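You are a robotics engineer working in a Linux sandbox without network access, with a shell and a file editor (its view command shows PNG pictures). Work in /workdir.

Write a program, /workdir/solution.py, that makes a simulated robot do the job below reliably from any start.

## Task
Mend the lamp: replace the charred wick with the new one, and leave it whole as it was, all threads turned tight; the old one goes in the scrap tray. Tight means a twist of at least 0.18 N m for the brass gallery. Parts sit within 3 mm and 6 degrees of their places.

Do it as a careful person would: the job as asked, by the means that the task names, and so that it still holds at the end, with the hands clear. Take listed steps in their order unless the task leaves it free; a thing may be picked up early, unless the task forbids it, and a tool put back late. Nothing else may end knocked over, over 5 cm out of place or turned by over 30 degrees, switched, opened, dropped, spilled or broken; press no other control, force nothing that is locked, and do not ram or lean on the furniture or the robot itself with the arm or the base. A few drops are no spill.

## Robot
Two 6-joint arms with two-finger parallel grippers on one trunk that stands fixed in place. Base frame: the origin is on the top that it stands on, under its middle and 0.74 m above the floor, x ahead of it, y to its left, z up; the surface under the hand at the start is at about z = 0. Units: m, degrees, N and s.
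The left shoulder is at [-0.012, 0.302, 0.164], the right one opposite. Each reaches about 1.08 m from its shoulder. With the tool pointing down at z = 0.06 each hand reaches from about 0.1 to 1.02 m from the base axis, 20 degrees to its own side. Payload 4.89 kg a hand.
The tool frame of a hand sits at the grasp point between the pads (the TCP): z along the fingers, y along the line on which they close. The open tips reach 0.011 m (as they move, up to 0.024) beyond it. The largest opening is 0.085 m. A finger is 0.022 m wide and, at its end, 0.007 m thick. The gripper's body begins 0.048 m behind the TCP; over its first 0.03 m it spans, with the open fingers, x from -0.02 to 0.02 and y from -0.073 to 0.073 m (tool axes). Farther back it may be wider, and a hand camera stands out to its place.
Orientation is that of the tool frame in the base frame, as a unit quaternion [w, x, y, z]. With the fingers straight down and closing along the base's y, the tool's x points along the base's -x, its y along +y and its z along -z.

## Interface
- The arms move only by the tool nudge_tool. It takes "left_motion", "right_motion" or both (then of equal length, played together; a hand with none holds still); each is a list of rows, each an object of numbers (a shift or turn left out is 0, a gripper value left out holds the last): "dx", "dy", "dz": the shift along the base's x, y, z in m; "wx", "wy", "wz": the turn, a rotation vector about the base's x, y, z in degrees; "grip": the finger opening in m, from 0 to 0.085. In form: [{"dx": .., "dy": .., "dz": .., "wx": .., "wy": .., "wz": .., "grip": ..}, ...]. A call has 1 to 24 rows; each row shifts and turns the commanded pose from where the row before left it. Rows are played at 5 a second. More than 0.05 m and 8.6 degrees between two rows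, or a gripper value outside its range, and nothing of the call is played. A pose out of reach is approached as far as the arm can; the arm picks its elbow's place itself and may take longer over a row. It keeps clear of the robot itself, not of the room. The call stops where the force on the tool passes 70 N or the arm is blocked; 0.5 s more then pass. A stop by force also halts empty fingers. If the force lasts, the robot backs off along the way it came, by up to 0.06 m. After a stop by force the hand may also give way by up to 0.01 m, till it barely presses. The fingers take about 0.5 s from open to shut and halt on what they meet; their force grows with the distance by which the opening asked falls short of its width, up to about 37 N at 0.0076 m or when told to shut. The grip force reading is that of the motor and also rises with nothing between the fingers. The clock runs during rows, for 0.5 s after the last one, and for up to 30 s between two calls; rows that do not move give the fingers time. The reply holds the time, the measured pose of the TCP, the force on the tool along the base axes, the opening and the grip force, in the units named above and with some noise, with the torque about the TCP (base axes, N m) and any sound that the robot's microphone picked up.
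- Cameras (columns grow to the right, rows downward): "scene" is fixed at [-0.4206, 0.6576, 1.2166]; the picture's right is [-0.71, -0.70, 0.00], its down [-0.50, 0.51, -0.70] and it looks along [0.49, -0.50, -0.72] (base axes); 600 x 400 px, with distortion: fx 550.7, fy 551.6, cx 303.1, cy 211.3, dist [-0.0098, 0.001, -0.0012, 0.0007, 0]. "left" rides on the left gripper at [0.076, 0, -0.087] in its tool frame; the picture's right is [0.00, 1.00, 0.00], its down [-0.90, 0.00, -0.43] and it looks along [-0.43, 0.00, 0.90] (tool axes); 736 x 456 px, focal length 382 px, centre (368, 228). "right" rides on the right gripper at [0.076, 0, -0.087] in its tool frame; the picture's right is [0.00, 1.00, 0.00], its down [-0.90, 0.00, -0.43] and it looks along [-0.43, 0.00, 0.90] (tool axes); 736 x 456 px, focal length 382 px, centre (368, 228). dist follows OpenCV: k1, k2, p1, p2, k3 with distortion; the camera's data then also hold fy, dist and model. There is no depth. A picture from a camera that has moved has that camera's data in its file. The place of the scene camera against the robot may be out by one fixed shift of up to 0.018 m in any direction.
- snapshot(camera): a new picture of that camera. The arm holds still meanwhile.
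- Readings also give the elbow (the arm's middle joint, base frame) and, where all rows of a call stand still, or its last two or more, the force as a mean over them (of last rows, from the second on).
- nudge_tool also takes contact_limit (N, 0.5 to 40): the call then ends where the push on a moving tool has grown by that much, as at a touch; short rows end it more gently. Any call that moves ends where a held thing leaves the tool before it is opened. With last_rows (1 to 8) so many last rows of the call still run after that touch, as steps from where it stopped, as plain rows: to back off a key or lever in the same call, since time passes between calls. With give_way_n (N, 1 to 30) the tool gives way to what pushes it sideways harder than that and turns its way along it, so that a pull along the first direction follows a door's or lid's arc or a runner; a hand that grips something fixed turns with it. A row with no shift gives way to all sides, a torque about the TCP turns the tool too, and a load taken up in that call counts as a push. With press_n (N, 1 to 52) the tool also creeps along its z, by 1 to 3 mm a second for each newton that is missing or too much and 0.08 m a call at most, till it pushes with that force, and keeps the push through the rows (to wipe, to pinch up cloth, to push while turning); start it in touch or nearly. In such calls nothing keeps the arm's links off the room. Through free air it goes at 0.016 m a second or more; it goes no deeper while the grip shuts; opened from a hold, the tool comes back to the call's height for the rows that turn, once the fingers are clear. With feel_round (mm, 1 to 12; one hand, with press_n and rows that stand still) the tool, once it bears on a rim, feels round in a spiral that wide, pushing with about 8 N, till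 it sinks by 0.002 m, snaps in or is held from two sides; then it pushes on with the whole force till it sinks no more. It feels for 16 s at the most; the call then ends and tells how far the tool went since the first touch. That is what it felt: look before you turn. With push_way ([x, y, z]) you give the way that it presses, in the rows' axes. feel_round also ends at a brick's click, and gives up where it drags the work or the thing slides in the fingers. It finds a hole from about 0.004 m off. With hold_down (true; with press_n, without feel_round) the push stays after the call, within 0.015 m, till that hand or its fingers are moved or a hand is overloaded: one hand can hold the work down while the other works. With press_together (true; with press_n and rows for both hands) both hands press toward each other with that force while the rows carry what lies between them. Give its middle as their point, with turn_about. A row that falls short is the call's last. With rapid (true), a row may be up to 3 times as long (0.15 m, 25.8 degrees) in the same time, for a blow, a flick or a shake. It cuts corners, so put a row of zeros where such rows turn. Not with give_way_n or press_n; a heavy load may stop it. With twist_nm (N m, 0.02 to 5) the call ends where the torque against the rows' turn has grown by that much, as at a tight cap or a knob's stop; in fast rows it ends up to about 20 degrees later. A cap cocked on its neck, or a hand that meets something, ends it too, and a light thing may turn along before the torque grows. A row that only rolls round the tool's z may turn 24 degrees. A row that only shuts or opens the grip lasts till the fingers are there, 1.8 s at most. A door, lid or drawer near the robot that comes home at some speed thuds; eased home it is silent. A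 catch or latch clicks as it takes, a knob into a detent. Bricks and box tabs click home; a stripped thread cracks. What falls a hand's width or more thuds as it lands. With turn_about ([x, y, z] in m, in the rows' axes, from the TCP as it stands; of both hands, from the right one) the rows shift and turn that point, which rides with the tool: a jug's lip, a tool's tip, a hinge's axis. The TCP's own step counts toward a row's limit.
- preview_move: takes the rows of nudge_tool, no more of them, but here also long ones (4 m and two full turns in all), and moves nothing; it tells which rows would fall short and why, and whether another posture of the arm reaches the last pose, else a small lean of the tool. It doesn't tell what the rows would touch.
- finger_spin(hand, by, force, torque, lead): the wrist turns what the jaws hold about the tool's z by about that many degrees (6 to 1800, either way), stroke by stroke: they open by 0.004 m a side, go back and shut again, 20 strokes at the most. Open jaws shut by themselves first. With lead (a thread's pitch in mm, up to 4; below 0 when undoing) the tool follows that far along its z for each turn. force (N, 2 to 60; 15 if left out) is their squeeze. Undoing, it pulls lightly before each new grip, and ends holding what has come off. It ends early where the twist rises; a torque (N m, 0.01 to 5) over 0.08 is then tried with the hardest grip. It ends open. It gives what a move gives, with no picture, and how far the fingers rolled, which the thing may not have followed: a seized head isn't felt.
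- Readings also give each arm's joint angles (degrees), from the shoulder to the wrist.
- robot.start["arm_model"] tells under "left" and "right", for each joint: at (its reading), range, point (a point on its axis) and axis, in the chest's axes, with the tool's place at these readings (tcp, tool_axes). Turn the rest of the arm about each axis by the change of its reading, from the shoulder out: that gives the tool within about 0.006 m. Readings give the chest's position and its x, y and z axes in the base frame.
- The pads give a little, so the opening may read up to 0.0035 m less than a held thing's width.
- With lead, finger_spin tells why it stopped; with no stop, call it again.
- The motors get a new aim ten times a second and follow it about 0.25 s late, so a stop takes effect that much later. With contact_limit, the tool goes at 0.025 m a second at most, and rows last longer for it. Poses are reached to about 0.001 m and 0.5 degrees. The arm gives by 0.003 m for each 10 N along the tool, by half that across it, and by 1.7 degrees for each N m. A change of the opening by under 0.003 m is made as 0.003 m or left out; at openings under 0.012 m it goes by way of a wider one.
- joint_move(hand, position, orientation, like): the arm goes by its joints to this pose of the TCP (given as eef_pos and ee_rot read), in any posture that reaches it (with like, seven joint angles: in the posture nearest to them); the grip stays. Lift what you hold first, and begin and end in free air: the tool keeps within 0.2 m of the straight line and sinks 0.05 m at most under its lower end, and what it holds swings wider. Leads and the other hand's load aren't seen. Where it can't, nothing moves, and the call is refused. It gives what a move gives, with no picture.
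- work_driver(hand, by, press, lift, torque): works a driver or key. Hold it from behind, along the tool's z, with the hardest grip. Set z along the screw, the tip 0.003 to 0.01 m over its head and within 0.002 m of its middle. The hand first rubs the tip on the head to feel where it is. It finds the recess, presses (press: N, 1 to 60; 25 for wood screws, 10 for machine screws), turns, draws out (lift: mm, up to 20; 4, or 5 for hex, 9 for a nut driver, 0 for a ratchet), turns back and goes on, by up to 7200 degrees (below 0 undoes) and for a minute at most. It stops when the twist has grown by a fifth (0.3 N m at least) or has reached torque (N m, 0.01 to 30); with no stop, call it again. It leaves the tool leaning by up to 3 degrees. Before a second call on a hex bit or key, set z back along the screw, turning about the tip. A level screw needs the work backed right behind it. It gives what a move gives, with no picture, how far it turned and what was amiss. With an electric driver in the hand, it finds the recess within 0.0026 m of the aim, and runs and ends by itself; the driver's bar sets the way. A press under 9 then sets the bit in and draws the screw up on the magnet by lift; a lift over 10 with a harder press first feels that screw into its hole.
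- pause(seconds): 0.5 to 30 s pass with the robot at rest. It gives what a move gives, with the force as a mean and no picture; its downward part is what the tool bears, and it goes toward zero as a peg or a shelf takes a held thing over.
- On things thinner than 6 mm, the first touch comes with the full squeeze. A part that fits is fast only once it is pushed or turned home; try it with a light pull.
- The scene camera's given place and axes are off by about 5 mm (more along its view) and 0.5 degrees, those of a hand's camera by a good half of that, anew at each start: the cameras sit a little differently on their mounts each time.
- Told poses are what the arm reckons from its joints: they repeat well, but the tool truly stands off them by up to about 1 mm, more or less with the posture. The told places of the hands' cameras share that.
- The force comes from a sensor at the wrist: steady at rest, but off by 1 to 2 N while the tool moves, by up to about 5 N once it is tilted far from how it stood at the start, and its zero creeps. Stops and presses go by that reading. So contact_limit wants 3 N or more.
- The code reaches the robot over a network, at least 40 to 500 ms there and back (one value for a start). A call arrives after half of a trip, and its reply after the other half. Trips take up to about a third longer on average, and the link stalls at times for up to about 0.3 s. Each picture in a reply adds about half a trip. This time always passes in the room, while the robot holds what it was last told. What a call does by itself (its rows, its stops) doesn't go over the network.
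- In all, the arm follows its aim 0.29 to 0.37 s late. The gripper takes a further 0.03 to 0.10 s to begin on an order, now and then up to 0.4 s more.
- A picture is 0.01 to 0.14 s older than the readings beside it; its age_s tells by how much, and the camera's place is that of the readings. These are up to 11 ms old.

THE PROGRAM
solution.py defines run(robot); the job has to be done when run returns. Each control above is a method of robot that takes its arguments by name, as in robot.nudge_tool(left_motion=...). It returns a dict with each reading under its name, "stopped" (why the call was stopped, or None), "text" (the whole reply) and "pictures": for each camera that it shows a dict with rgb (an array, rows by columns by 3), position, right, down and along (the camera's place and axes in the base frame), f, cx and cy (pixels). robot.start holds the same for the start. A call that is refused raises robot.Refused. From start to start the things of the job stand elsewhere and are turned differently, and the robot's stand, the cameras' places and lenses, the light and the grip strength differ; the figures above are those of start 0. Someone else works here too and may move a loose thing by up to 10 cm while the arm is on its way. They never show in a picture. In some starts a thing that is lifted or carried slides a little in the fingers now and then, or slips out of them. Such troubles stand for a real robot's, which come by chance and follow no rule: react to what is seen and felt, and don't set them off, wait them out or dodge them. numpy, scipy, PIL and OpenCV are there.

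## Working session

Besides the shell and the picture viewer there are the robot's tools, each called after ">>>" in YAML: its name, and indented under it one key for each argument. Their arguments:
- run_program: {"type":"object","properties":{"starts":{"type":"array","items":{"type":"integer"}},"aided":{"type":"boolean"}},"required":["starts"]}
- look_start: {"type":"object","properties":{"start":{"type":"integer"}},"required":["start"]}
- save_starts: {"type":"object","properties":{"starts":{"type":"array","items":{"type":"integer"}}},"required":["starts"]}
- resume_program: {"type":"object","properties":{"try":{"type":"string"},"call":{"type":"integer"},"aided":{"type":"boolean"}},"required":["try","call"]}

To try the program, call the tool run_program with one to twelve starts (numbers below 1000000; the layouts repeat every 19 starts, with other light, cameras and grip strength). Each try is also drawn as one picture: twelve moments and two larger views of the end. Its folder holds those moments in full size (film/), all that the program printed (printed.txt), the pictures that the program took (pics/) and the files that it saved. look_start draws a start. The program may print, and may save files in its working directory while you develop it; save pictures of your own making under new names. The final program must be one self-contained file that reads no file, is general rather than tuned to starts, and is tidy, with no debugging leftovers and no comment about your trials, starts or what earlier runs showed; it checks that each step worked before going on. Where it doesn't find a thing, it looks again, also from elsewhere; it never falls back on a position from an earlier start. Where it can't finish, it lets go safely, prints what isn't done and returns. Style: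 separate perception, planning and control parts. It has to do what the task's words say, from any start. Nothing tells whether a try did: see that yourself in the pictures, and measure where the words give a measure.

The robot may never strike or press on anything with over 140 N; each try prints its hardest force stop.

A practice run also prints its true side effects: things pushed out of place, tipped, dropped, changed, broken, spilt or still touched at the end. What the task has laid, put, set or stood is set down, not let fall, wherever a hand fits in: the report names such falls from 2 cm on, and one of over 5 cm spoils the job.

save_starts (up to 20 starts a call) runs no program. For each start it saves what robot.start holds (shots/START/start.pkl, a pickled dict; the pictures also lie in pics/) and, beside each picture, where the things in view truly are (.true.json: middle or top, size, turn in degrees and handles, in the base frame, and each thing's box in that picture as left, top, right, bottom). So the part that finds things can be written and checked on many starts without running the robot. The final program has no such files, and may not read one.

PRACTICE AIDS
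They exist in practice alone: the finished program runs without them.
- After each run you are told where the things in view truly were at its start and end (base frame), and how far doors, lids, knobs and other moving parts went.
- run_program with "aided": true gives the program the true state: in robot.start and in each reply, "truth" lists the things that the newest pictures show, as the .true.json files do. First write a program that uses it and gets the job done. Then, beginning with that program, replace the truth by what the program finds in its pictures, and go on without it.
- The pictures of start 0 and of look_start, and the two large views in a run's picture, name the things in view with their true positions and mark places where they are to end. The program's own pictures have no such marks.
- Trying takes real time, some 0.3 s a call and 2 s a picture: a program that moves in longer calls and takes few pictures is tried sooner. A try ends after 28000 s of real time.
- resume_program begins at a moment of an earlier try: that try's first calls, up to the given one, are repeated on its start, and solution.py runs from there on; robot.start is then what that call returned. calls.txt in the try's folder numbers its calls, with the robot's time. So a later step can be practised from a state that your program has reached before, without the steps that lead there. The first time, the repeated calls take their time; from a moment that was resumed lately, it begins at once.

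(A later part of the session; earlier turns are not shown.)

View /workdir/viz/scenes0.png

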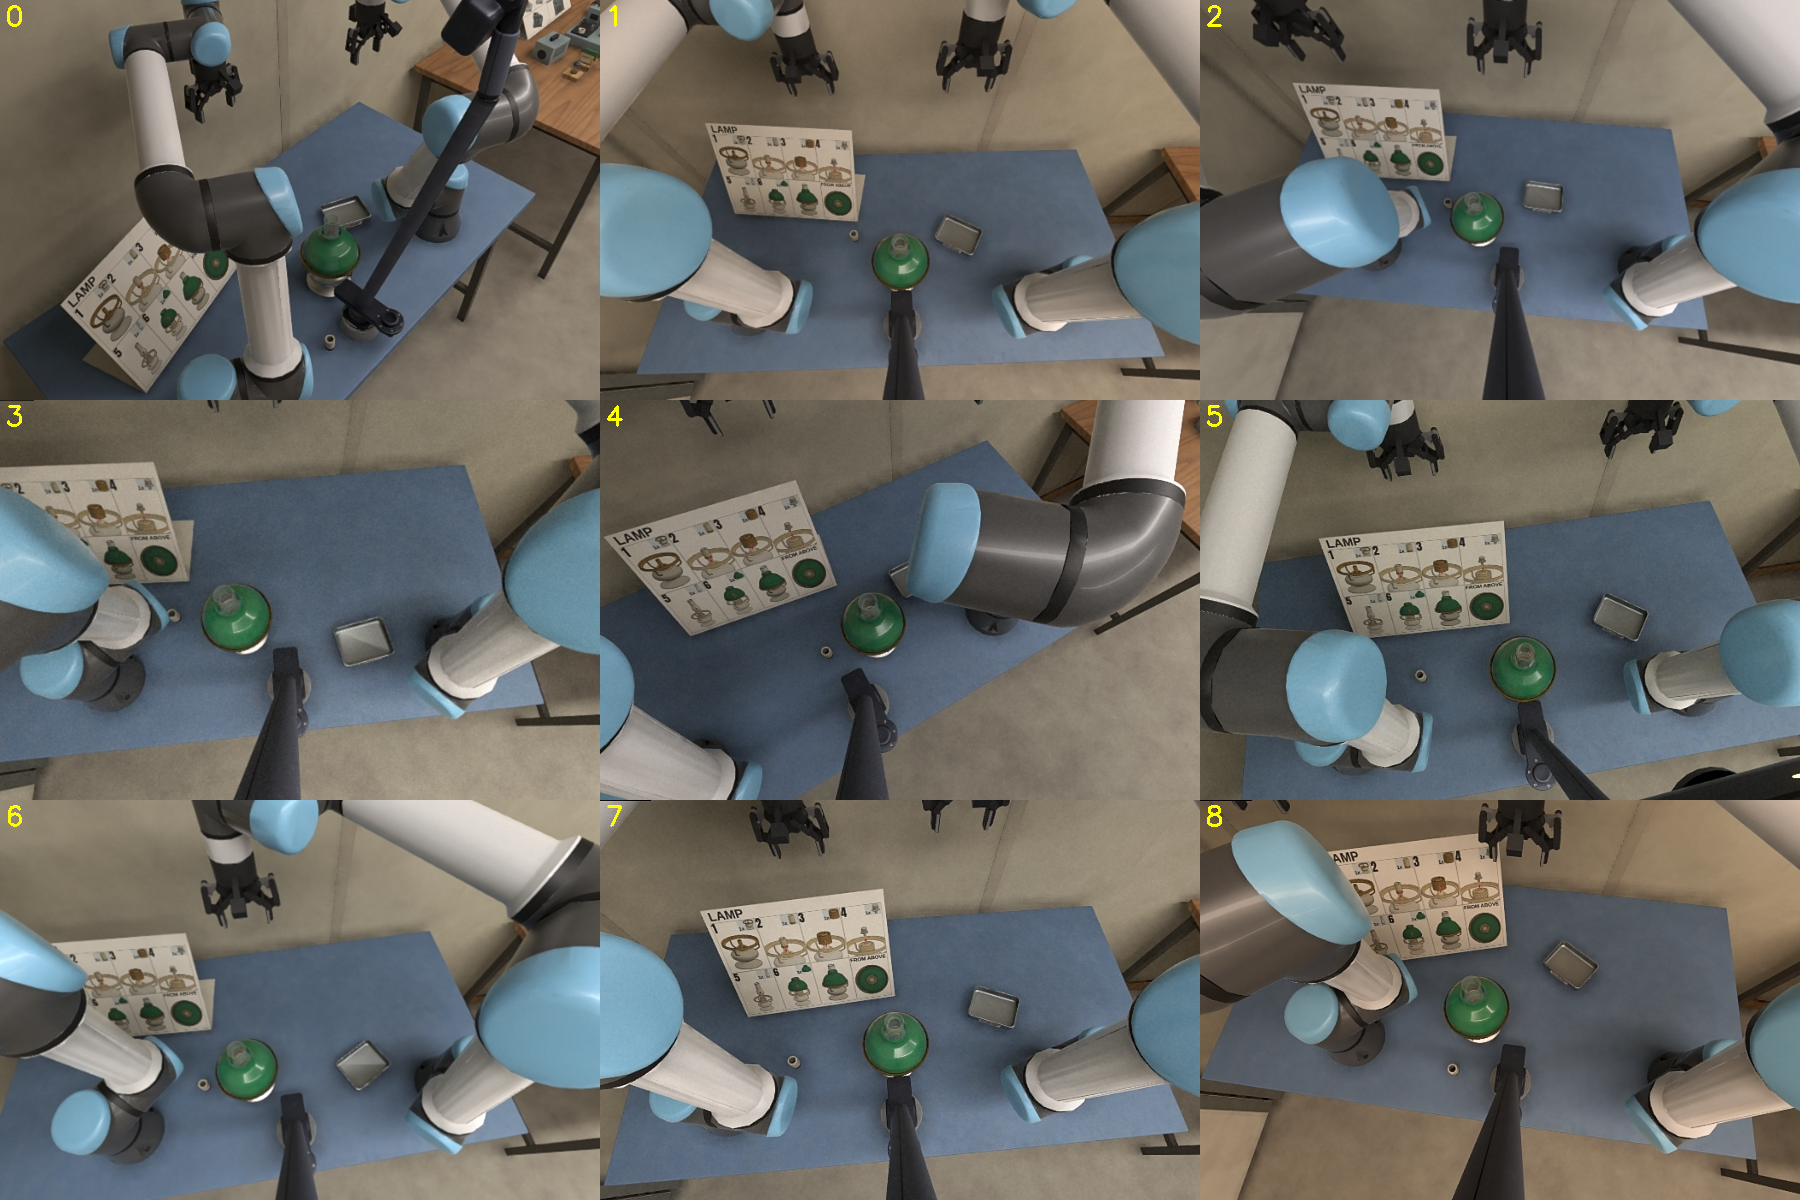

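View /workdir/viz/scenes1.png

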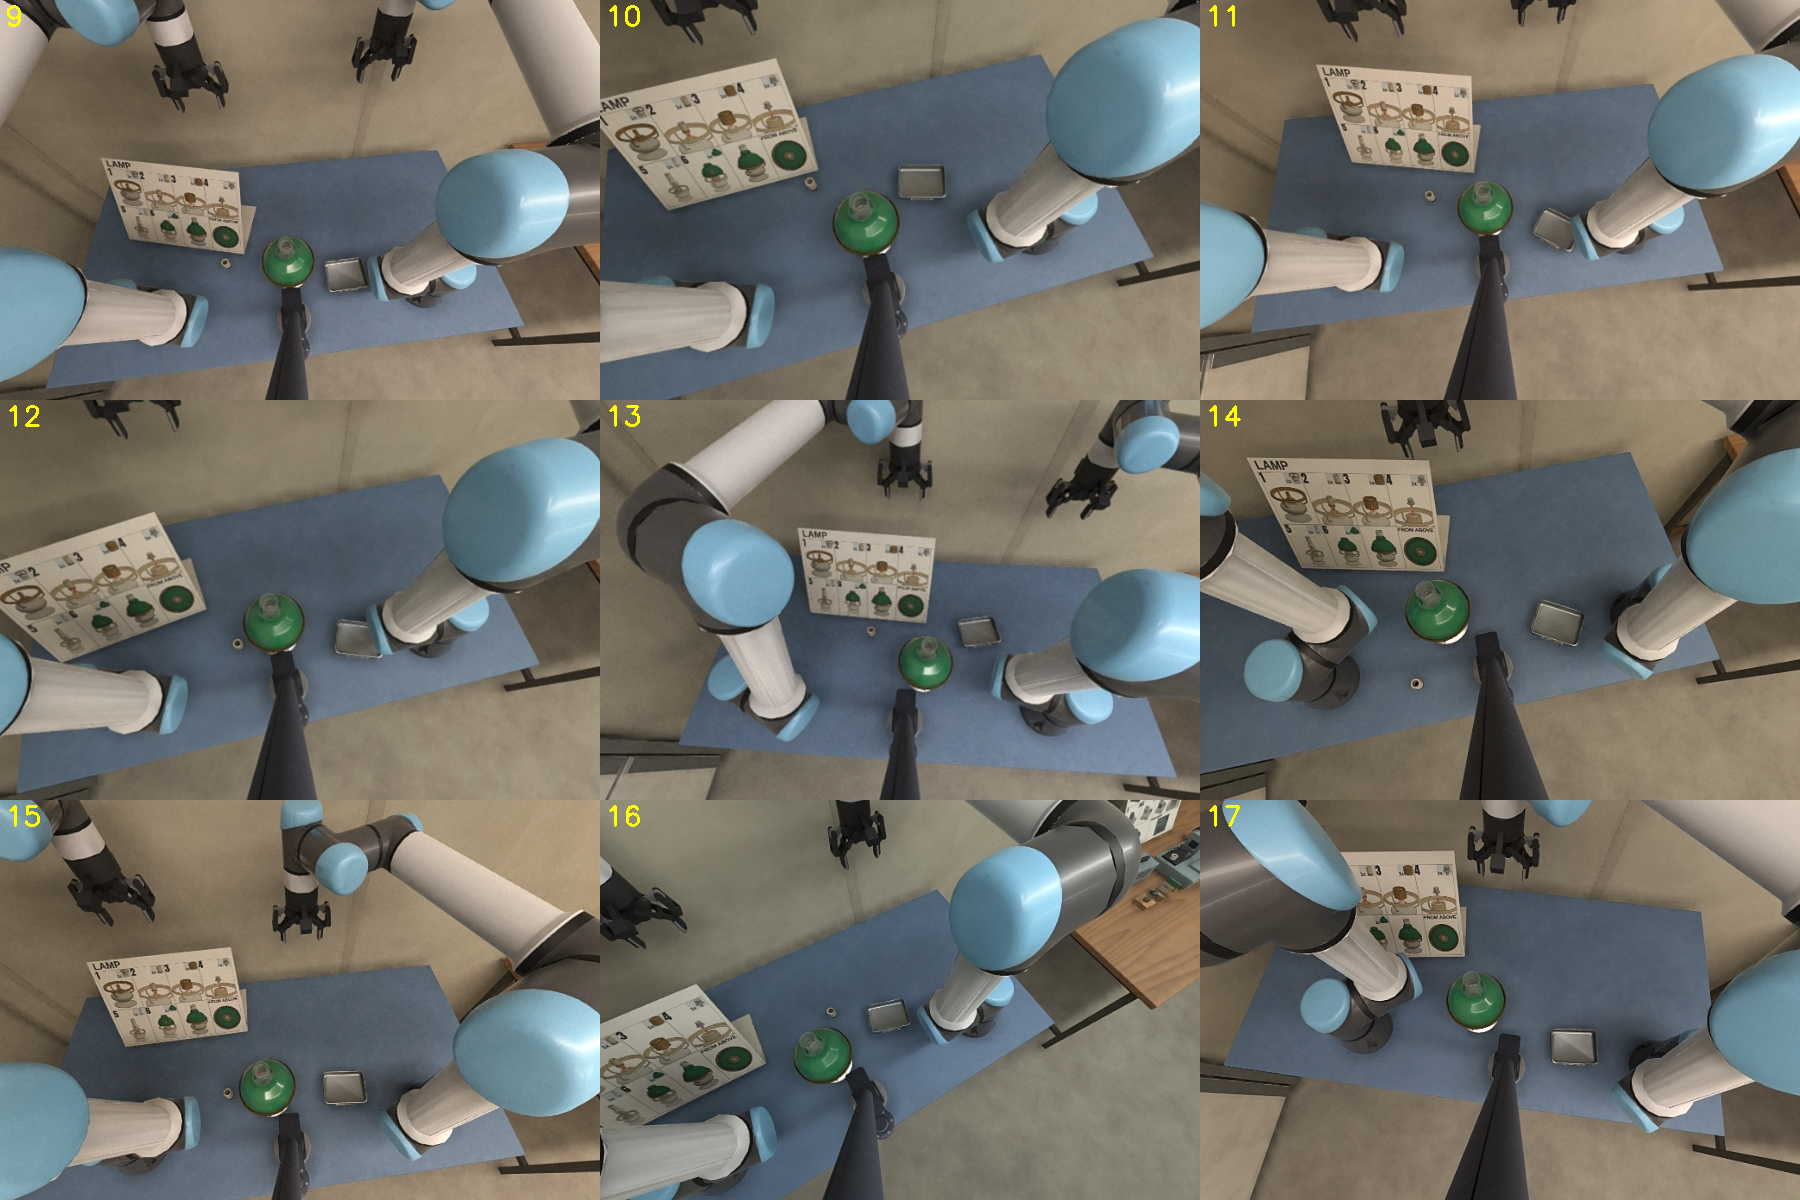

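```bash
cd /workdir; python3 -c "
import json,pickle
for i in range(19):
    d=pickle.load(open(f'shots/{i}/start.pkl','rb'))
    t=json.load(open(f'shots/{i}/pics/000_scene.true.json'))['things']
    s=''
    for x in t:
        if x['name'] in('new wick','green shade','leaflet') or 'top' in x:
            s+=' %s %s %s|'%(x['name'][:9], (x.get('centre') or x.get('top'))[:2], x['yaw'])
    print(i,s, set(x['name'] for x in t)-{'new wick','green shade','leaflet','glass chimney','scrap tray'}, d['arm_model']['left']['point'][0], d['chest position'])
"
```

```text
0  new wick [0.015, 0.099] -57.0| green sha [0.15, -0.05] -90.0| scrap tra [0.273, -0.262] -114.0| set() [0.06, 0.42, 0.0] [-0.0001, -0.0, 0.1639]
1  new wick [0.269, 0.144] 140.0| green sha [0.15, 0.0] -90.0| scrap tra [0.264, -0.187] -120.0| leaflet [0.444, 0.34] -96.0| set() [0.06, 0.42, 0.0] [-0.0, 0.0, 0.164]
2  new wick [0.224, 0.214] 58.0| green sha [0.15, 0.1] -90.0| scrap tra [0.278, -0.103] -94.0| leaflet [0.406, 0.441] -89.0| {'oil lamp font'} [0.06, 0.42, 0.0] [0.0002, 0.0001, 0.1641]
3  new wick [0.203, 0.273] 72.0| green sha [0.15, 0.1] -90.0| scrap tra [0.09, -0.191] -80.0| leaflet [0.411, 0.447] -93.0| {'brass gallery'} [0.06, 0.42, 0.0] [0.0001, -0.0001, 0.164]
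4  new wick [0.171, 0.035] 132.0| green sha [0.15, -0.1] -90.0| scrap tra [0.255, -0.281] -89.0| leaflet [0.469, 0.125] -98.0| {'brass gallery'} [0.06, 0.42, 0.0] [0.0, -0.0001, 0.1638]
5  new wick [0.196, 0.252] 129.0| green sha [0.15, 0.0] -90.0| scrap tra [0.272, -0.298] -127.0| leaflet [0.416, 0.206] -93.0| {'brass gallery', 'perforated thimble'} [0.06, 0.42, 0.0] [0.0001, -0.0, 0.164]
6  new wick [0.153, 0.235] 46.0| green sha [0.15, 0.1] -90.0| scrap tra [0.144, -0.212] -62.0| leaflet [0.439, 0.424] -93.0| {'oil lamp font', 'brass gallery'} [0.06, 0.42, 0.0] [0.0001, -0.0, 0.164]
7  new wick [0.153, 0.267] 34.0| green sha [0.15, 0.0] -90.0| scrap tra [0.266, -0.283] -114.0| leaflet [0.412, 0.207] -86.0| {'brass gallery', 'perforated thimble'} [0.06, 0.42, 0.0] [0.0, 0.0001, 0.164]
8  new wick [0.011, 0.145] -67.0| green sha [0.15, 0.1] -90.0| scrap tra [0.347, -0.128] -124.0| leaflet [0.425, 0.288] -74.0| {'oil lamp font'} [0.06, 0.42, 0.0] [0.0, -0.0001, 0.164]
9  new wick [0.195, 0.208] 125.0| green sha [0.15, 0.0] -90.0| scrap tra [0.116, -0.18] -89.0| leaflet [0.373, 0.333] -104.0| set() [0.06, 0.42, 0.0] [0.0002, 0.0001, 0.1641]
10  new wick [0.333, 0.124] 114.0| green sha [0.15, 0.0] -90.0| scrap tra [0.261, -0.172] -106.0| leaflet [0.47, 0.313] -88.0| {'brass gallery'} [0.06, 0.42, 0.0] [0.0001, 0.0001, 0.1641]
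11  new wick [0.243, 0.173] 95.0| green sha [0.15, 0.0] -90.0| scrap tra [0.087, -0.211] -125.0| leaflet [0.457, 0.213] -102.0| set() [0.06, 0.42, 0.0] [0.0, 0.0, 0.1641]
12  new wick [0.142, 0.112] 68.0| green sha [0.15, 0.0] -90.0| scrap tra [0.083, -0.22] -110.0| set() [0.06, 0.42, 0.0] [0.0001, -0.0, 0.1641]
13  new wick [0.277, 0.13] 179.0| green sha [0.15, -0.05] -90.0| scrap tra [0.302, -0.237] -78.0| leaflet [0.435, 0.148] -93.0| set() [0.06, 0.42, 0.0] [0.0001, -0.0001, 0.164]
14  new wick [0.001, 0.195] -7.0| green sha [0.15, 0.1] -90.0| scrap tra [0.084, -0.196] -121.0| leaflet [0.448, 0.265] -104.0| {'oil lamp font', 'brass gallery'} [0.06, 0.42, 0.0] [-0.0001, 0.0001, 0.164]
15  new wick [0.171, 0.179] -125.0| green sha [0.15, 0.05] -90.0| scrap tra [0.148, -0.177] -95.0| leaflet [0.482, 0.333] -89.0| set() [0.06, 0.42, 0.0] [0.0, 0.0001, 0.164]
16  new wick [0.303, -0.018] -85.0| green sha [0.15, 0.05] -90.0| scrap tra [0.201, -0.174] -107.0| leaflet [0.357, 0.436] -91.0| set() [0.06, 0.42, 0.0] [-0.0002, -0.0002, 0.164]
17  green sha [0.15, 0.1] -90.0| scrap tra [0.085, -0.183] -84.0| leaflet [0.397, 0.399] -81.0| {'oil lamp font'} [0.06, 0.42, 0.0] [0.0, 0.0001, 0.1642]
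18  new wick [0.14, 0.224] 83.0| green sha [0.15, 0.1] -90.0| scrap tra [0.242, -0.18] -121.0| leaflet [0.423, 0.358] -93.0| {'oil lamp font'} [0.06, 0.42, 0.0] [-0.0, 0.0001, 0.164]
```

```bash
cd /workdir; python3 -c "
import cv2,numpy as np
ims=[cv2.imread(f'shots/{i}/pics/000_left.png') for i in [2,3,15,18]]
ims=[cv2.rotate(im,cv2.ROTATE_180) for im in ims]
cv2.imwrite('viz/leaf.png',cv2.resize(np.vstack([np.hstack(ims[:2]),np.hstack(ims[2:])]),None,fx=1.3,fy=1.3,interpolation=cv2.INTER_CUBIC))
im=cv2.imread('shots/7/pics/000_scene.png')[80:230,90:310]
cv2.imwrite('viz/leaf2.png',cv2.resize(im,None,fx=6,fy=6,interpolation=cv2.INTER_CUBIC))
"; cat shots/5/pics/000_scene.true.json
```

```text
{"time_s": 0.0, "things": [{"name": "new wick", "centre": [0.196, 0.252, 0.018], "size": [0.024, 0.024, 0.036], "yaw": 129.0, "tilt": 0, "foot_top_z": [0.0, 0.036], "box": [215, 270, 227, 282]}, {"name": "perforated thimble", "centre": [0.15, 0.0, 0.133], "size": [0.026, 0.026, 0.03], "yaw": -90.0, "tilt": 0, "foot_top_z": [0.118, 0.148], "box": [318, 261, 328, 269]}, {"name": "glass chimney", "centre": [0.15, 0.0, 0.178], "size": [0.06, 0.058, 0.135], "yaw": -90.0, "tilt": 0, "foot_top_z": [0.11, 0.245], "box": [313, 243, 336, 269]}, {"name": "green shade", "centre": [0.15, 0.0, 0.159], "size": [0.144, 0.142, 0.088], "yaw": -90.0, "tilt": 0, "foot_top_z": [0.115, 0.203], "box": [292, 237, 354, 300]}, {"name": "brass gallery", "centre": [0.15, 0.0, 0.107], "size": [0.054, 0.054, 0.042], "yaw": -90.0, "tilt": 0, "foot_top_z": [0.085, 0.128], "box": [316, 256, 333, 268]}, {"name": "scrap tray", "top": [0.272, -0.298, 0.004], "size": [0.12, 0.09], "yaw": -127.0}, {"name": "leaflet", "centre": [0.416, 0.206, 0.133], "size": [0.42, 0.193, 0.265], "yaw": -93.0, "tilt": 0, "foot_top_z":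 [0.0, 0.265], "box": [119, 120, 310, 238]}]}
```

View /workdir/viz/leaf.png

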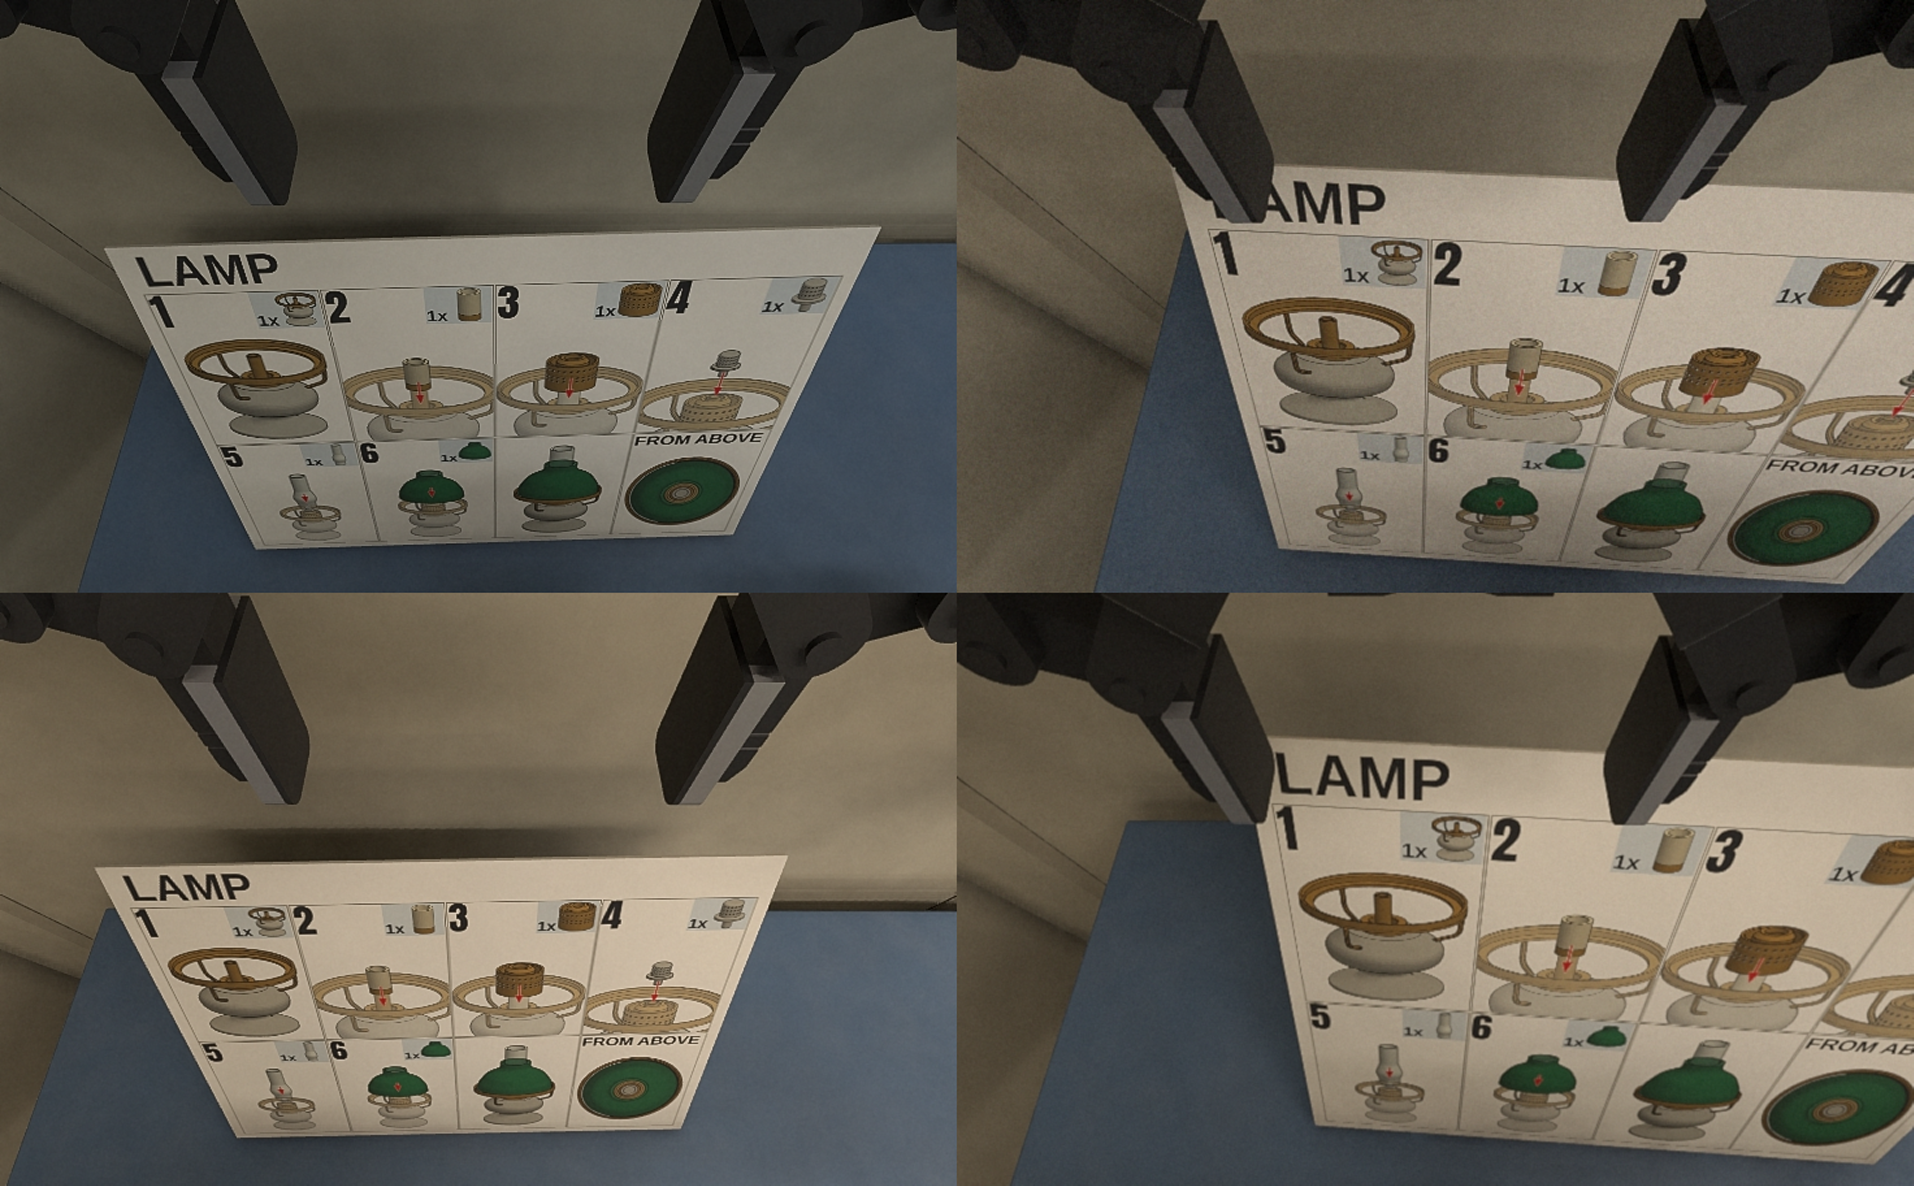

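View /workdir/viz/leaf2.png

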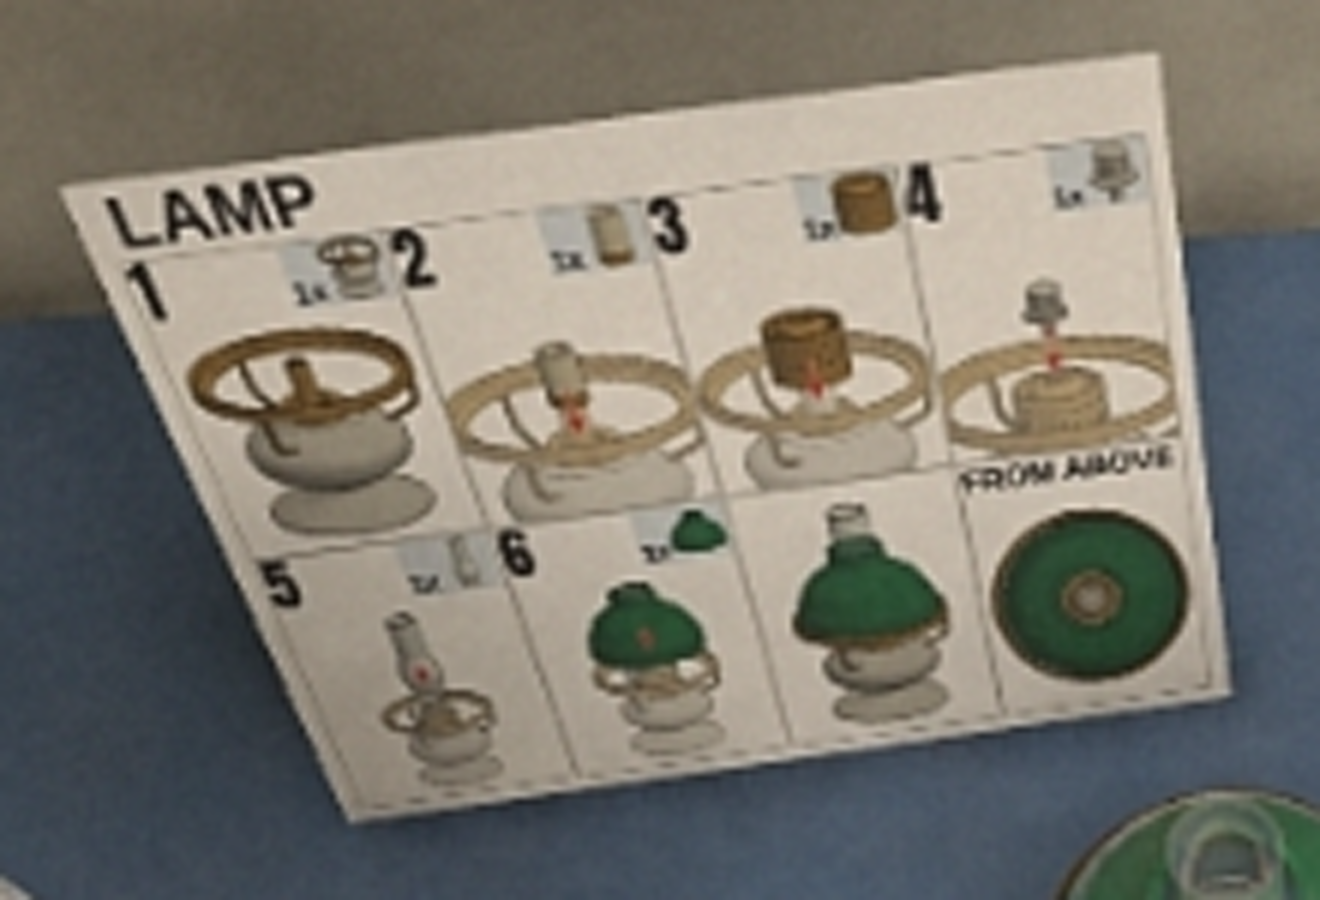

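```bash
cd /workdir; cat > devlib.py <<'EOF'
import numpy as np, cv2, json, pickle
def proj(cam,P):
    P=np.atleast_2d(P)-np.array(cam['position'])
    x=P@np.array(cam['right']); y=P@np.array(cam['down']); z=P@np.array(cam['along'])
    x=x/z;y=y/z
    if 'dist' in cam:
        k1,k2,p1,p2,k3=cam['dist']; r2=x*x+y*y; s=1+k1*r2+k2*r2*r2+k3*r2**3
        x,y=x*s+2*p1*x*y+p2*(r2+2*x*x), y*s+p1*(r2+2*y*y)+2*p2*x*y
    return np.c_[cam['cx']+cam['f']*x, cam['cy']+cam.get('fy',cam['f'])*y]
def start(i): return pickle.load(open(f'/workdir/shots/{i}/start.pkl','rb'))
def truth(i): return json.load(open(f'/workdir/shots/{i}/pics/000_scene.true.json'))['things']
EOF
python3 -c "
from devlib import *
c=start(0)['pictures']['scene']
im=cv2.resize(c['rgb'][:,:,::-1],None,fx=3,fy=3,interpolation=cv2.INTER_CUBIC)
for z in np.arange(0,0.85,0.1):
  for x in (0,-0.1):
    p=(proj(c,[x,0,z])[0]+.5)*3
    cv2.circle(im,tuple(p.astype(int)),3,(0,255,255) if x==0 else (0,0,255),-1); cv2.putText(im,'%.1f'%z,tuple(p.astype(int)+5),0,0.5,(0,255,255))
cv2.imwrite('viz/a.png',im[:,750:1750])
"
```

```text
(no output)
```

View /workdir/viz/a.png

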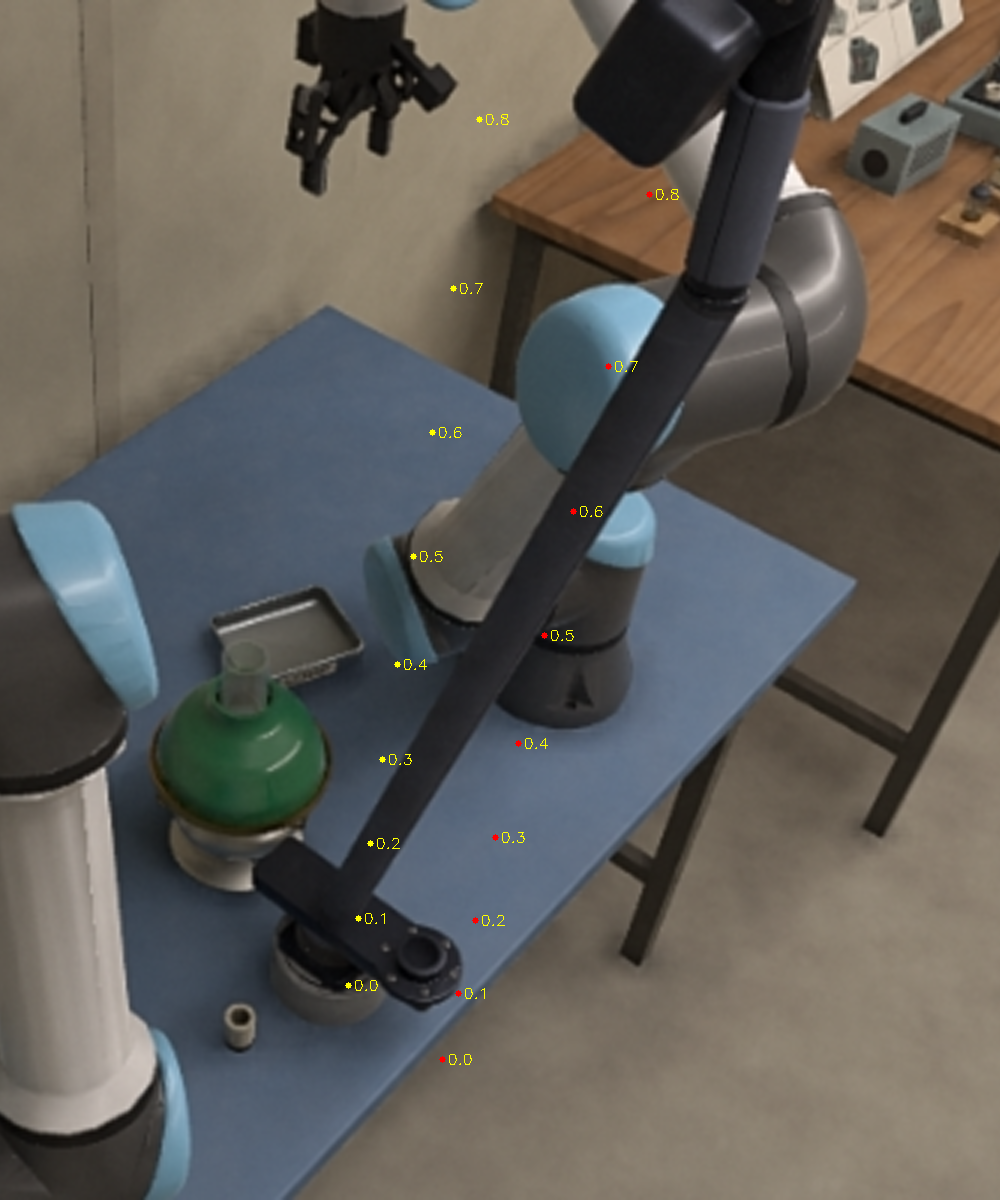

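```bash
cd /workdir; cat > exlib.py <<'EOF'
import numpy as np, time, pickle
from scipy.spatial.transform import Rotation as Rot

def Rq(q): return Rot.from_quat([q[1],q[2],q[3],q[0]]).as_matrix()
def down(az, tilt=0.0):
    """tool pointing down, camera at azimuth az (deg); tilt>0 leans the tool so that it points away from the camera side"""
    a=np.radians(az)
    x=np.array([np.cos(a),np.sin(a),0]); z=np.array([0,0,-1.]); y=np.cross(z,x)
    R=np.c_[x,y,z]
    return R@Rot.from_euler('y',-tilt,degrees=True).as_matrix()
class X:
    def __init__(s,robot):
        s.r=robot; s.last=robot.start; s.n=0
        s.cmd={h:(np.array(s.last[h+'_eef_pos']),Rq(s.last[h+'_ee_rot'])) for h in('left','right')}
    def pose(s,h): return np.array(s.last[h+'_eef_pos']),Rq(s.last[h+'_ee_rot'])
    def show(s,h,tag=''):
        l=s.last
        print(tag,'t=%.1f'%l['time_s'],h,l[h+'_eef_pos'],'F',l[h+'_contact_force'],'T',l[h+'_ft_torque'],'open',l[h+'_opening'],'gf',l[h+'_grip_force'],'q',l[h+'_joint angles'],'stop',l['stopped'],'pics',list(l.get('pictures',{})))
    def rows(s,h,p,R,grip=None,step=0.04,astep=8.0):
        p0,R0=s.pose(h)
        if R is None: R=R0
        d=np.array(p)-p0; w=np.degrees(Rot.from_matrix(R@R0.T).as_rotvec())
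        n=int(max(1,np.ceil(np.linalg.norm(d)/step),np.ceil(np.linalg.norm(w)/astep)))
        row=dict(zip(('dx','dy','dz','wx','wy','wz'),map(float,np.r_[d,w]/n)))
        if grip is not None: row['grip']=grip
        return [dict(row) for _ in range(n)]
    def go(s,h,p,R=None,grip=None,step=0.04,tag='go',**kw):
        rows=s.rows(h,p,R,grip,step)
        for i in range(0,len(rows),24):
            s.last=s.r.nudge_tool(**{h+'_motion':rows[i:i+24]},**kw)
            if s.last['stopped']: break
        s.show(h,tag); print('     err mm',np.round((s.pose(h)[0]-p)*1000,1))
        return s.last
    def nudge(s,h,rows,tag='nudge',**kw):
        s.last=s.r.nudge_tool(**{h+'_motion':rows},**kw); s.show(h,tag); return s.last
    def grip(s,h,g): return s.nudge(h,[{'grip':g}],tag='grip')
    def snap(s,h,name=None):
        r=s.r.snapshot(camera=h)
        if name:
            pickle.dump({'pic':r['pictures'][h],'read':{k:v for k,v in s.last.items() if k!='pictures'},'truth':r.get('truth')},open(name+'.pkl','wb'))
        return r
    def truth(s,r=None):
        r=r or s.last
        for t in r.get('truth',[]) or []: print('   TRUTH',t)
EOF
cat > ex1.py <<'EOF'
def run(robot):
    x=X(robot); print(list(robot.start)); print(robot.start.get('truth'))
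    L=np.array([0.15,0.0,0])
    h='right'
    x.go(h,[0.25,-0.15,0.40],down(-90))
    print(x.last['text']); print(list(x.last))
    x.go(h,L+[0,0,0.34],down(-90))
    r=x.snap(h,'top1'); print(r['text'], list(r)); x.truth(r)
    x.go(h,L+[0,0,0.27],down(-90))
    x.snap(h,'top2')
    x.go(h,L+[0,0,0.34],down(-90))
    x.go(h,L+[0.1,-0.1,0.34],down(-45))
    print(robot.preview_move(right_motion=x.rows(h,L+[0.11,-0.11,0.16],down(-45,50)))['text'])
    x.go(h,L+[0.11,-0.11,0.16],down(-45,50))
    x.snap(h,'side1')
    x.go(h,L+[0.11,-0.11,0.08],down(-45,62))
    x.snap(h,'side2')
EOF
cat exlib.py ex1.py > solution.py
```

```text
(no output)
```

>>> run_program:
  starts: [11]
  aided: true

```text
start 11: the program ran to its end; ended at 14 s after 12 calls; force stops 0; side effects: none; picture: runs/002_start11/film.png
truly, at the start (base frame, m): new wick middle [0.243, 0.173, 0.018], turned 95.0 degrees; glass chimney middle [0.15, 0.0, 0.178], turned -90.0 degrees; green shade middle [0.15, 0.0, 0.159], turned -90.0 degrees; scrap tray top [0.087, -0.211, 0.004], turned -125.0 degrees; leaflet middle [0.457, 0.213, 0.133], turned -102.0 degrees
truly, at the end (base frame, m): new wick middle [0.243, 0.173, 0.018], turned 95.0 degrees; glass chimney middle [0.15, 0.0, 0.178], turned -90.0 degrees; green shade middle [0.15, 0.0, 0.159], turned -90.0 degrees; brass gallery middle [0.15, 0.0, 0.107], turned -90.0 degrees; scrap tray top [0.087, -0.211, 0.004], turned -125.0 degrees; oil lamp font middle [0.15, 0.0, 0.065], turned -90.0 degrees; scrap tray middle [0.087, -0.211, 0.013], turned -125.0 degrees; leaflet middle [0.457, 0.213, 0.133], turned -102.0 degrees
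0.3395] F [0.3, -0.1, -0.1] T [0.06, 0.03, -0.01] open 0.0852 gf 0.0 q [60.0, -11.4, 0.0, 101.2, 89.8, 90.3, -29.9] stop None pics []
     err mm [-0.8 -0.3 -0.5]
taken ['stopped', 'text', 'taken', 'truth', 'pictures']
   TRUTH {'name': 'new wick', 'centre': [0.243, 0.173, 0.018], 'size': [0.024, 0.024, 0.036], 'yaw': 95.0, 'tilt': 0, 'foot_top_z': [0.0, 0.036]}
   TRUTH {'name': 'perforated thimble', 'centre': [0.15, 0.0, 0.133], 'size': [0.026, 0.026, 0.03], 'yaw': -90.0, 'tilt': 0, 'foot_top_z': [0.118, 0.148]}
   TRUTH {'name': 'glass chimney', 'centre': [0.15, 0.0, 0.178], 'size': [0.06, 0.058, 0.135], 'yaw': -90.0, 'tilt': 0, 'foot_top_z': [0.11, 0.245]}
   TRUTH {'name': 'green shade', 'centre': [0.15, 0.0, 0.159], 'size': [0.144, 0.142, 0.088], 'yaw': -90.0, 'tilt': 0, 'foot_top_z': [0.115, 0.203]}
   TRUTH {'name': 'brass gallery', 'centre': [0.15, 0.0, 0.107], 'size': [0.054, 0.054, 0.042], 'yaw': -90.0, 'tilt': 0, 'foot_top_z': [0.085, 0.128]}
   TRUTH {'name': 'scrap tray', 'top': [0.087, -0.211, 0.004], 'size': [0.12, 0.09], 'yaw': -125.0}
   TRUTH {'name': 'oil lamp font', 'centre': [0.15, 0.0, 0.065], 'size': [0.156, 0.154, 0.13], 'yaw': -90.0, 'tilt': 0, 'foot_top_z': [0.0, 0.13]}
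   TRUTH {'name': 'leaflet', 'centre': [0.457, 0.213, 0.133], 'size': [0.42, 0.193, 0.265], 'yaw': -102.0, 'tilt': 0, 'foot_top_z': [0.0, 0.265]}
   TRUTH {'name': 'scrap tray', 'centre': [0.087, -0.211, 0.013], 'size': [0.13, 0.1, 0.025], 'yaw': -125.0, 'tilt': 0, 'foot_top_z': [0.0, 0.025]}
go t=6.3 right [0.1499, 0.0003, 0.2705] F [0.1, 0.0, 0.2] T [0.02, 0.01, 0.0] open 0.0852 gf 0.0 q [59.8, -10.5, 0.0, 110.7, 100.3, 90.1, -30.1] stop None pics []
     err mm [-0.1  0.3  0.5]
go t=7.7 right [0.1504, -0.0002, 0.3399] F [0.0, 0.2, -0.6] T [-0.01, 0.01, -0.01] open 0.0852 gf 0.0 q [59.4, -11.5, 0.0, 101.3, 89.9, 89.6, -31.0] stop None pics []
     err mm [ 0.4 -0.2 -0.1]
go t=9.7 right [0.2502, -0.0996, 0.3394] F [0.0, 0.0, -0.3] T [0.0, -0.03, -0.02] open 0.0852 gf 0.0 q [38.4, -19.8, 0.0, 107.2, 87.5, 90.3, -96.5] stop None pics []
     err mm [ 0.2  0.4 -0.6]
every row is in reach
go t=12.0 right [0.2592, -0.1101, 0.1607] F [-1.4, 2.9, -2.5] T [-0.1, 0.0, 0.08] open 0.0852 gf 0.0 q [7.5, -8.4, 0.0, 130.7, 86.5, 52.6, -139.9] stop None pics []
     err mm [-0.8 -0.1  0.7]
go t=13.6 right [0.26, -0.1099, 0.0799] F [-2.0, 3.8, -3.4] T [0.03, 0.1, 0.13] open 0.0852 gf 0.1 q [4.0, 8.5, 0.0, 134.6, 92.0, 48.1, -151.4] stop None pics []
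     err mm [ 0.   0.1 -0.1]
```

```bash
cd /workdir; ls -R runs/002_start11 | head -50; head -c 3500 runs/002_start11/printed.txt; cat runs/002_start11/calls.txt | cut -c1-200; python3 -c "
import cv2,glob,numpy as np
fs=sorted(glob.glob('runs/002_start11/pics/*right.png'))[-4:]
print(fs)
ims=[cv2.imread(f) for f in fs]
cv2.imwrite('viz/a.png',np.vstack([np.hstack(ims[:2]),np.hstack(ims[2:])]))
"
```

```text
runs/002_start11:
calls.txt
film
film.png
pics
printed.txt
side1.pkl
side2.pkl
solution.py
top1.pkl
top2.pkl

runs/002_start11/film:
00_0s.png
01_0s.png
02_5s.png
03_5s.png
04_5s.png
05_5s.png
06_12s.png
07_12s.png
08_12s.png
09_12s.png
10_14s.png
11_14s.png

runs/002_start11/pics:
000_left.json
000_left.png
000_right.json
000_right.png
000_scene.json
000_scene.png
003_right.json
003_right.png
006_right.json
006_right.png
012_right.json
012_right.png
014_right.json
014_right.png
['stopped', 'text', 'time_s', 'left_eef_pos', 'left_ee_rot', 'left_contact_force', 'left_ft_torque', 'left_opening', 'left_grip_force', 'left_joint angles', 'left_elbow', 'right_eef_pos', 'right_ee_rot', 'right_contact_force', 'right_ft_torque', 'right_opening', 'right_grip_force', 'right_joint angles', 'right_elbow', 'chest position', 'chest axes', 'head pan, tilt', 'truth', 'pictures', 'arm_model']
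[{'name': 'new wick', 'centre': [0.243, 0.173, 0.018], 'size': [0.024, 0.024, 0.036], 'yaw': 95.0, 'tilt': 0, 'foot_top_z': [0.0, 0.036]}, {'name': 'glass chimney', 'centre': [0.15, 0.0, 0.178], 'size': [0.06, 0.058, 0.135], 'yaw': -90.0, 'tilt': 0, 'foot_top_z': [0.11, 0.245]}, {'name': 'green shade', 'centre': [0.15, 0.0, 0.159], 'size': [0.144, 0.142, 0.088], 'yaw': -90.0, 'tilt': 0, 'foot_top_z': [0.115, 0.203]}, {'name': 'scrap tray', 'top': [0.087, -0.211, 0.004], 'size': [0.12, 0.09], 'yaw': -125.0}, {'name': 'leaflet', 'centre': [0.457, 0.213, 0.133], 'size': [0.42, 0.193, 0.265], 'yaw': -102.0, 'tilt': 0, 'foot_top_z': [0.0, 0.265]}]
go t=3.1 right [0.2509, -0.1501, 0.4005] F [0.5, -0.1, -0.4] T [0.03, 0.06, 0.0] open 0.0852 gf 0.1 q [30.8, -24.9, 0.0, 101.2, 76.4, 89.9, -59.2] stop None pics []
     err mm [ 0.9 -0.1  0.5]
time_s: 3.1
left_eef_pos: [0.4415, 0.1752, 0.4189]
left_ee_rot: [-0.001, -0.001, 1.0, 0.0]
left_contact_force: [-0.1, 0.0, -0.3]
left_ft_torque: [-0.01, -0.02, 0.0]
left_opening: 0.0852
left_grip_force: 0.1
left_joint angles: [15.5, -6.9, 0.0, 85.8, 78.8, 90.0, 15.6]
left_elbow: [0.009, 0.427, 0.5861]
right_eef_pos: [0.2509, -0.1501, 0.4005]
right_ee_rot: [0.001, -0.707, 0.707, 0.001]
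right_contact_force: [0.5, -0.1, -0.4]
right_ft_torque: [0.03, 0.06, 0.0]
right_opening: 0.0852
right_grip_force: 0.1
right_joint angles: [30.8, -24.9, 0.0, 101.2, 76.4, 89.9, -59.2]
right_elbow: [-0.0972, -0.5061, 0.55]
right joints allow a turn about the tool's z of: [230.0, -110.0]
chest position: [0.0, 0.0, 0.1641]
chest axes: [[1.0, 0.0, 0.0], [0.0, 1.0, 0.0], [0.0, 0.0, 1.0]]
head pan, tilt: [-7.0, 71.2]
['stopped', 'text', 'time_s', 'left_eef_pos', 'left_ee_rot', 'left_contact_force', 'left_ft_torque', 'left_opening', 'left_grip_force', 'left_joint angles', 'left_elbow', 'right_eef_pos', 'right_ee_rot', 'right_contact_force', 'right_ft_torque', 'right_opening', 'right_grip_force', 'right_joint angles', 'right_elbow', "right joints allow a turn about the tool's z of", 'chest position', 'chest axes', 'head pan, tilt', 'truth', 'pictures']
go t=4.9 right [0.1492, -0.0003, 0.3395] F [0.3, -0.1, -0.1] T [0.06, 0.03, -0.01] open 0.0852 gf 0.0 q [60.0, -11.4, 0.0, 101.2, 89.8, 90.3, -29.9] stop None pics []
     err mm [-0.8 -0.3 -0.5]
taken ['stopped', 'text', 'taken', 'truth', 'pictures']
   TRUTH {'name': 'new wick', 'centre': [0.243, 0.173, 0.018], 'size': [0.024, 0.024, 0.036], 'yaw': 95.0, 'tilt': 0, 'foot_top_z': [0.0, 0.036]}
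   TRUTH {'name': 'perforated thimble', 'centre': [0.15, 0.0, 0.133], 'size': [0.026, 0.026, 0.03], 'yaw': -90.0, 'tilt': 0, 'foot_top_z': [0.118, 0.148]}
   TRUTH {'name': 'glass chimney', 'centre': [0.15, 0.0, 0.178], 'size': [0.06, 0.058, 0.135], 'yaw': -90.0, 'tilt': 0, 'foot_top_z': [0.11, 0.245]}
   TRUTH {'name': 'green shade', 'centre': [0.15, 0.0, 0.159], 'size': [0.144, 0.142, 0.088], 'yaw': -90.0, 'tilt': 0, 'foot_top_z': [0.115, 0.203]}
   TRUTH {'name': 'brass gallery', 'centre': [0.15, 0.0, 0.107], 'size': [0.054, 0.054, 0.042], 'yaw': -90.0, 'tilt': 0, 'foot_top_z': [0.085, 0.128]}
   TR1 3.1 s nudge_tool
2 4.9 s nudge_tool
3 5.1 s snapshot
4 6.3 s nudge_tool
5 6.5 s snapshot
6 7.7 s nudge_tool
7 9.7 s nudge_tool
8 9.8 s preview_move
9 12.0 s nudge_tool
10 12.2 s snapshot
11 13.6 s nudge_tool
12 13.8 s snapshot
['runs/002_start11/pics/003_right.png', 'runs/002_start11/pics/006_right.png', 'runs/002_start11/pics/012_right.png', 'runs/002_start11/pics/014_right.png']
```

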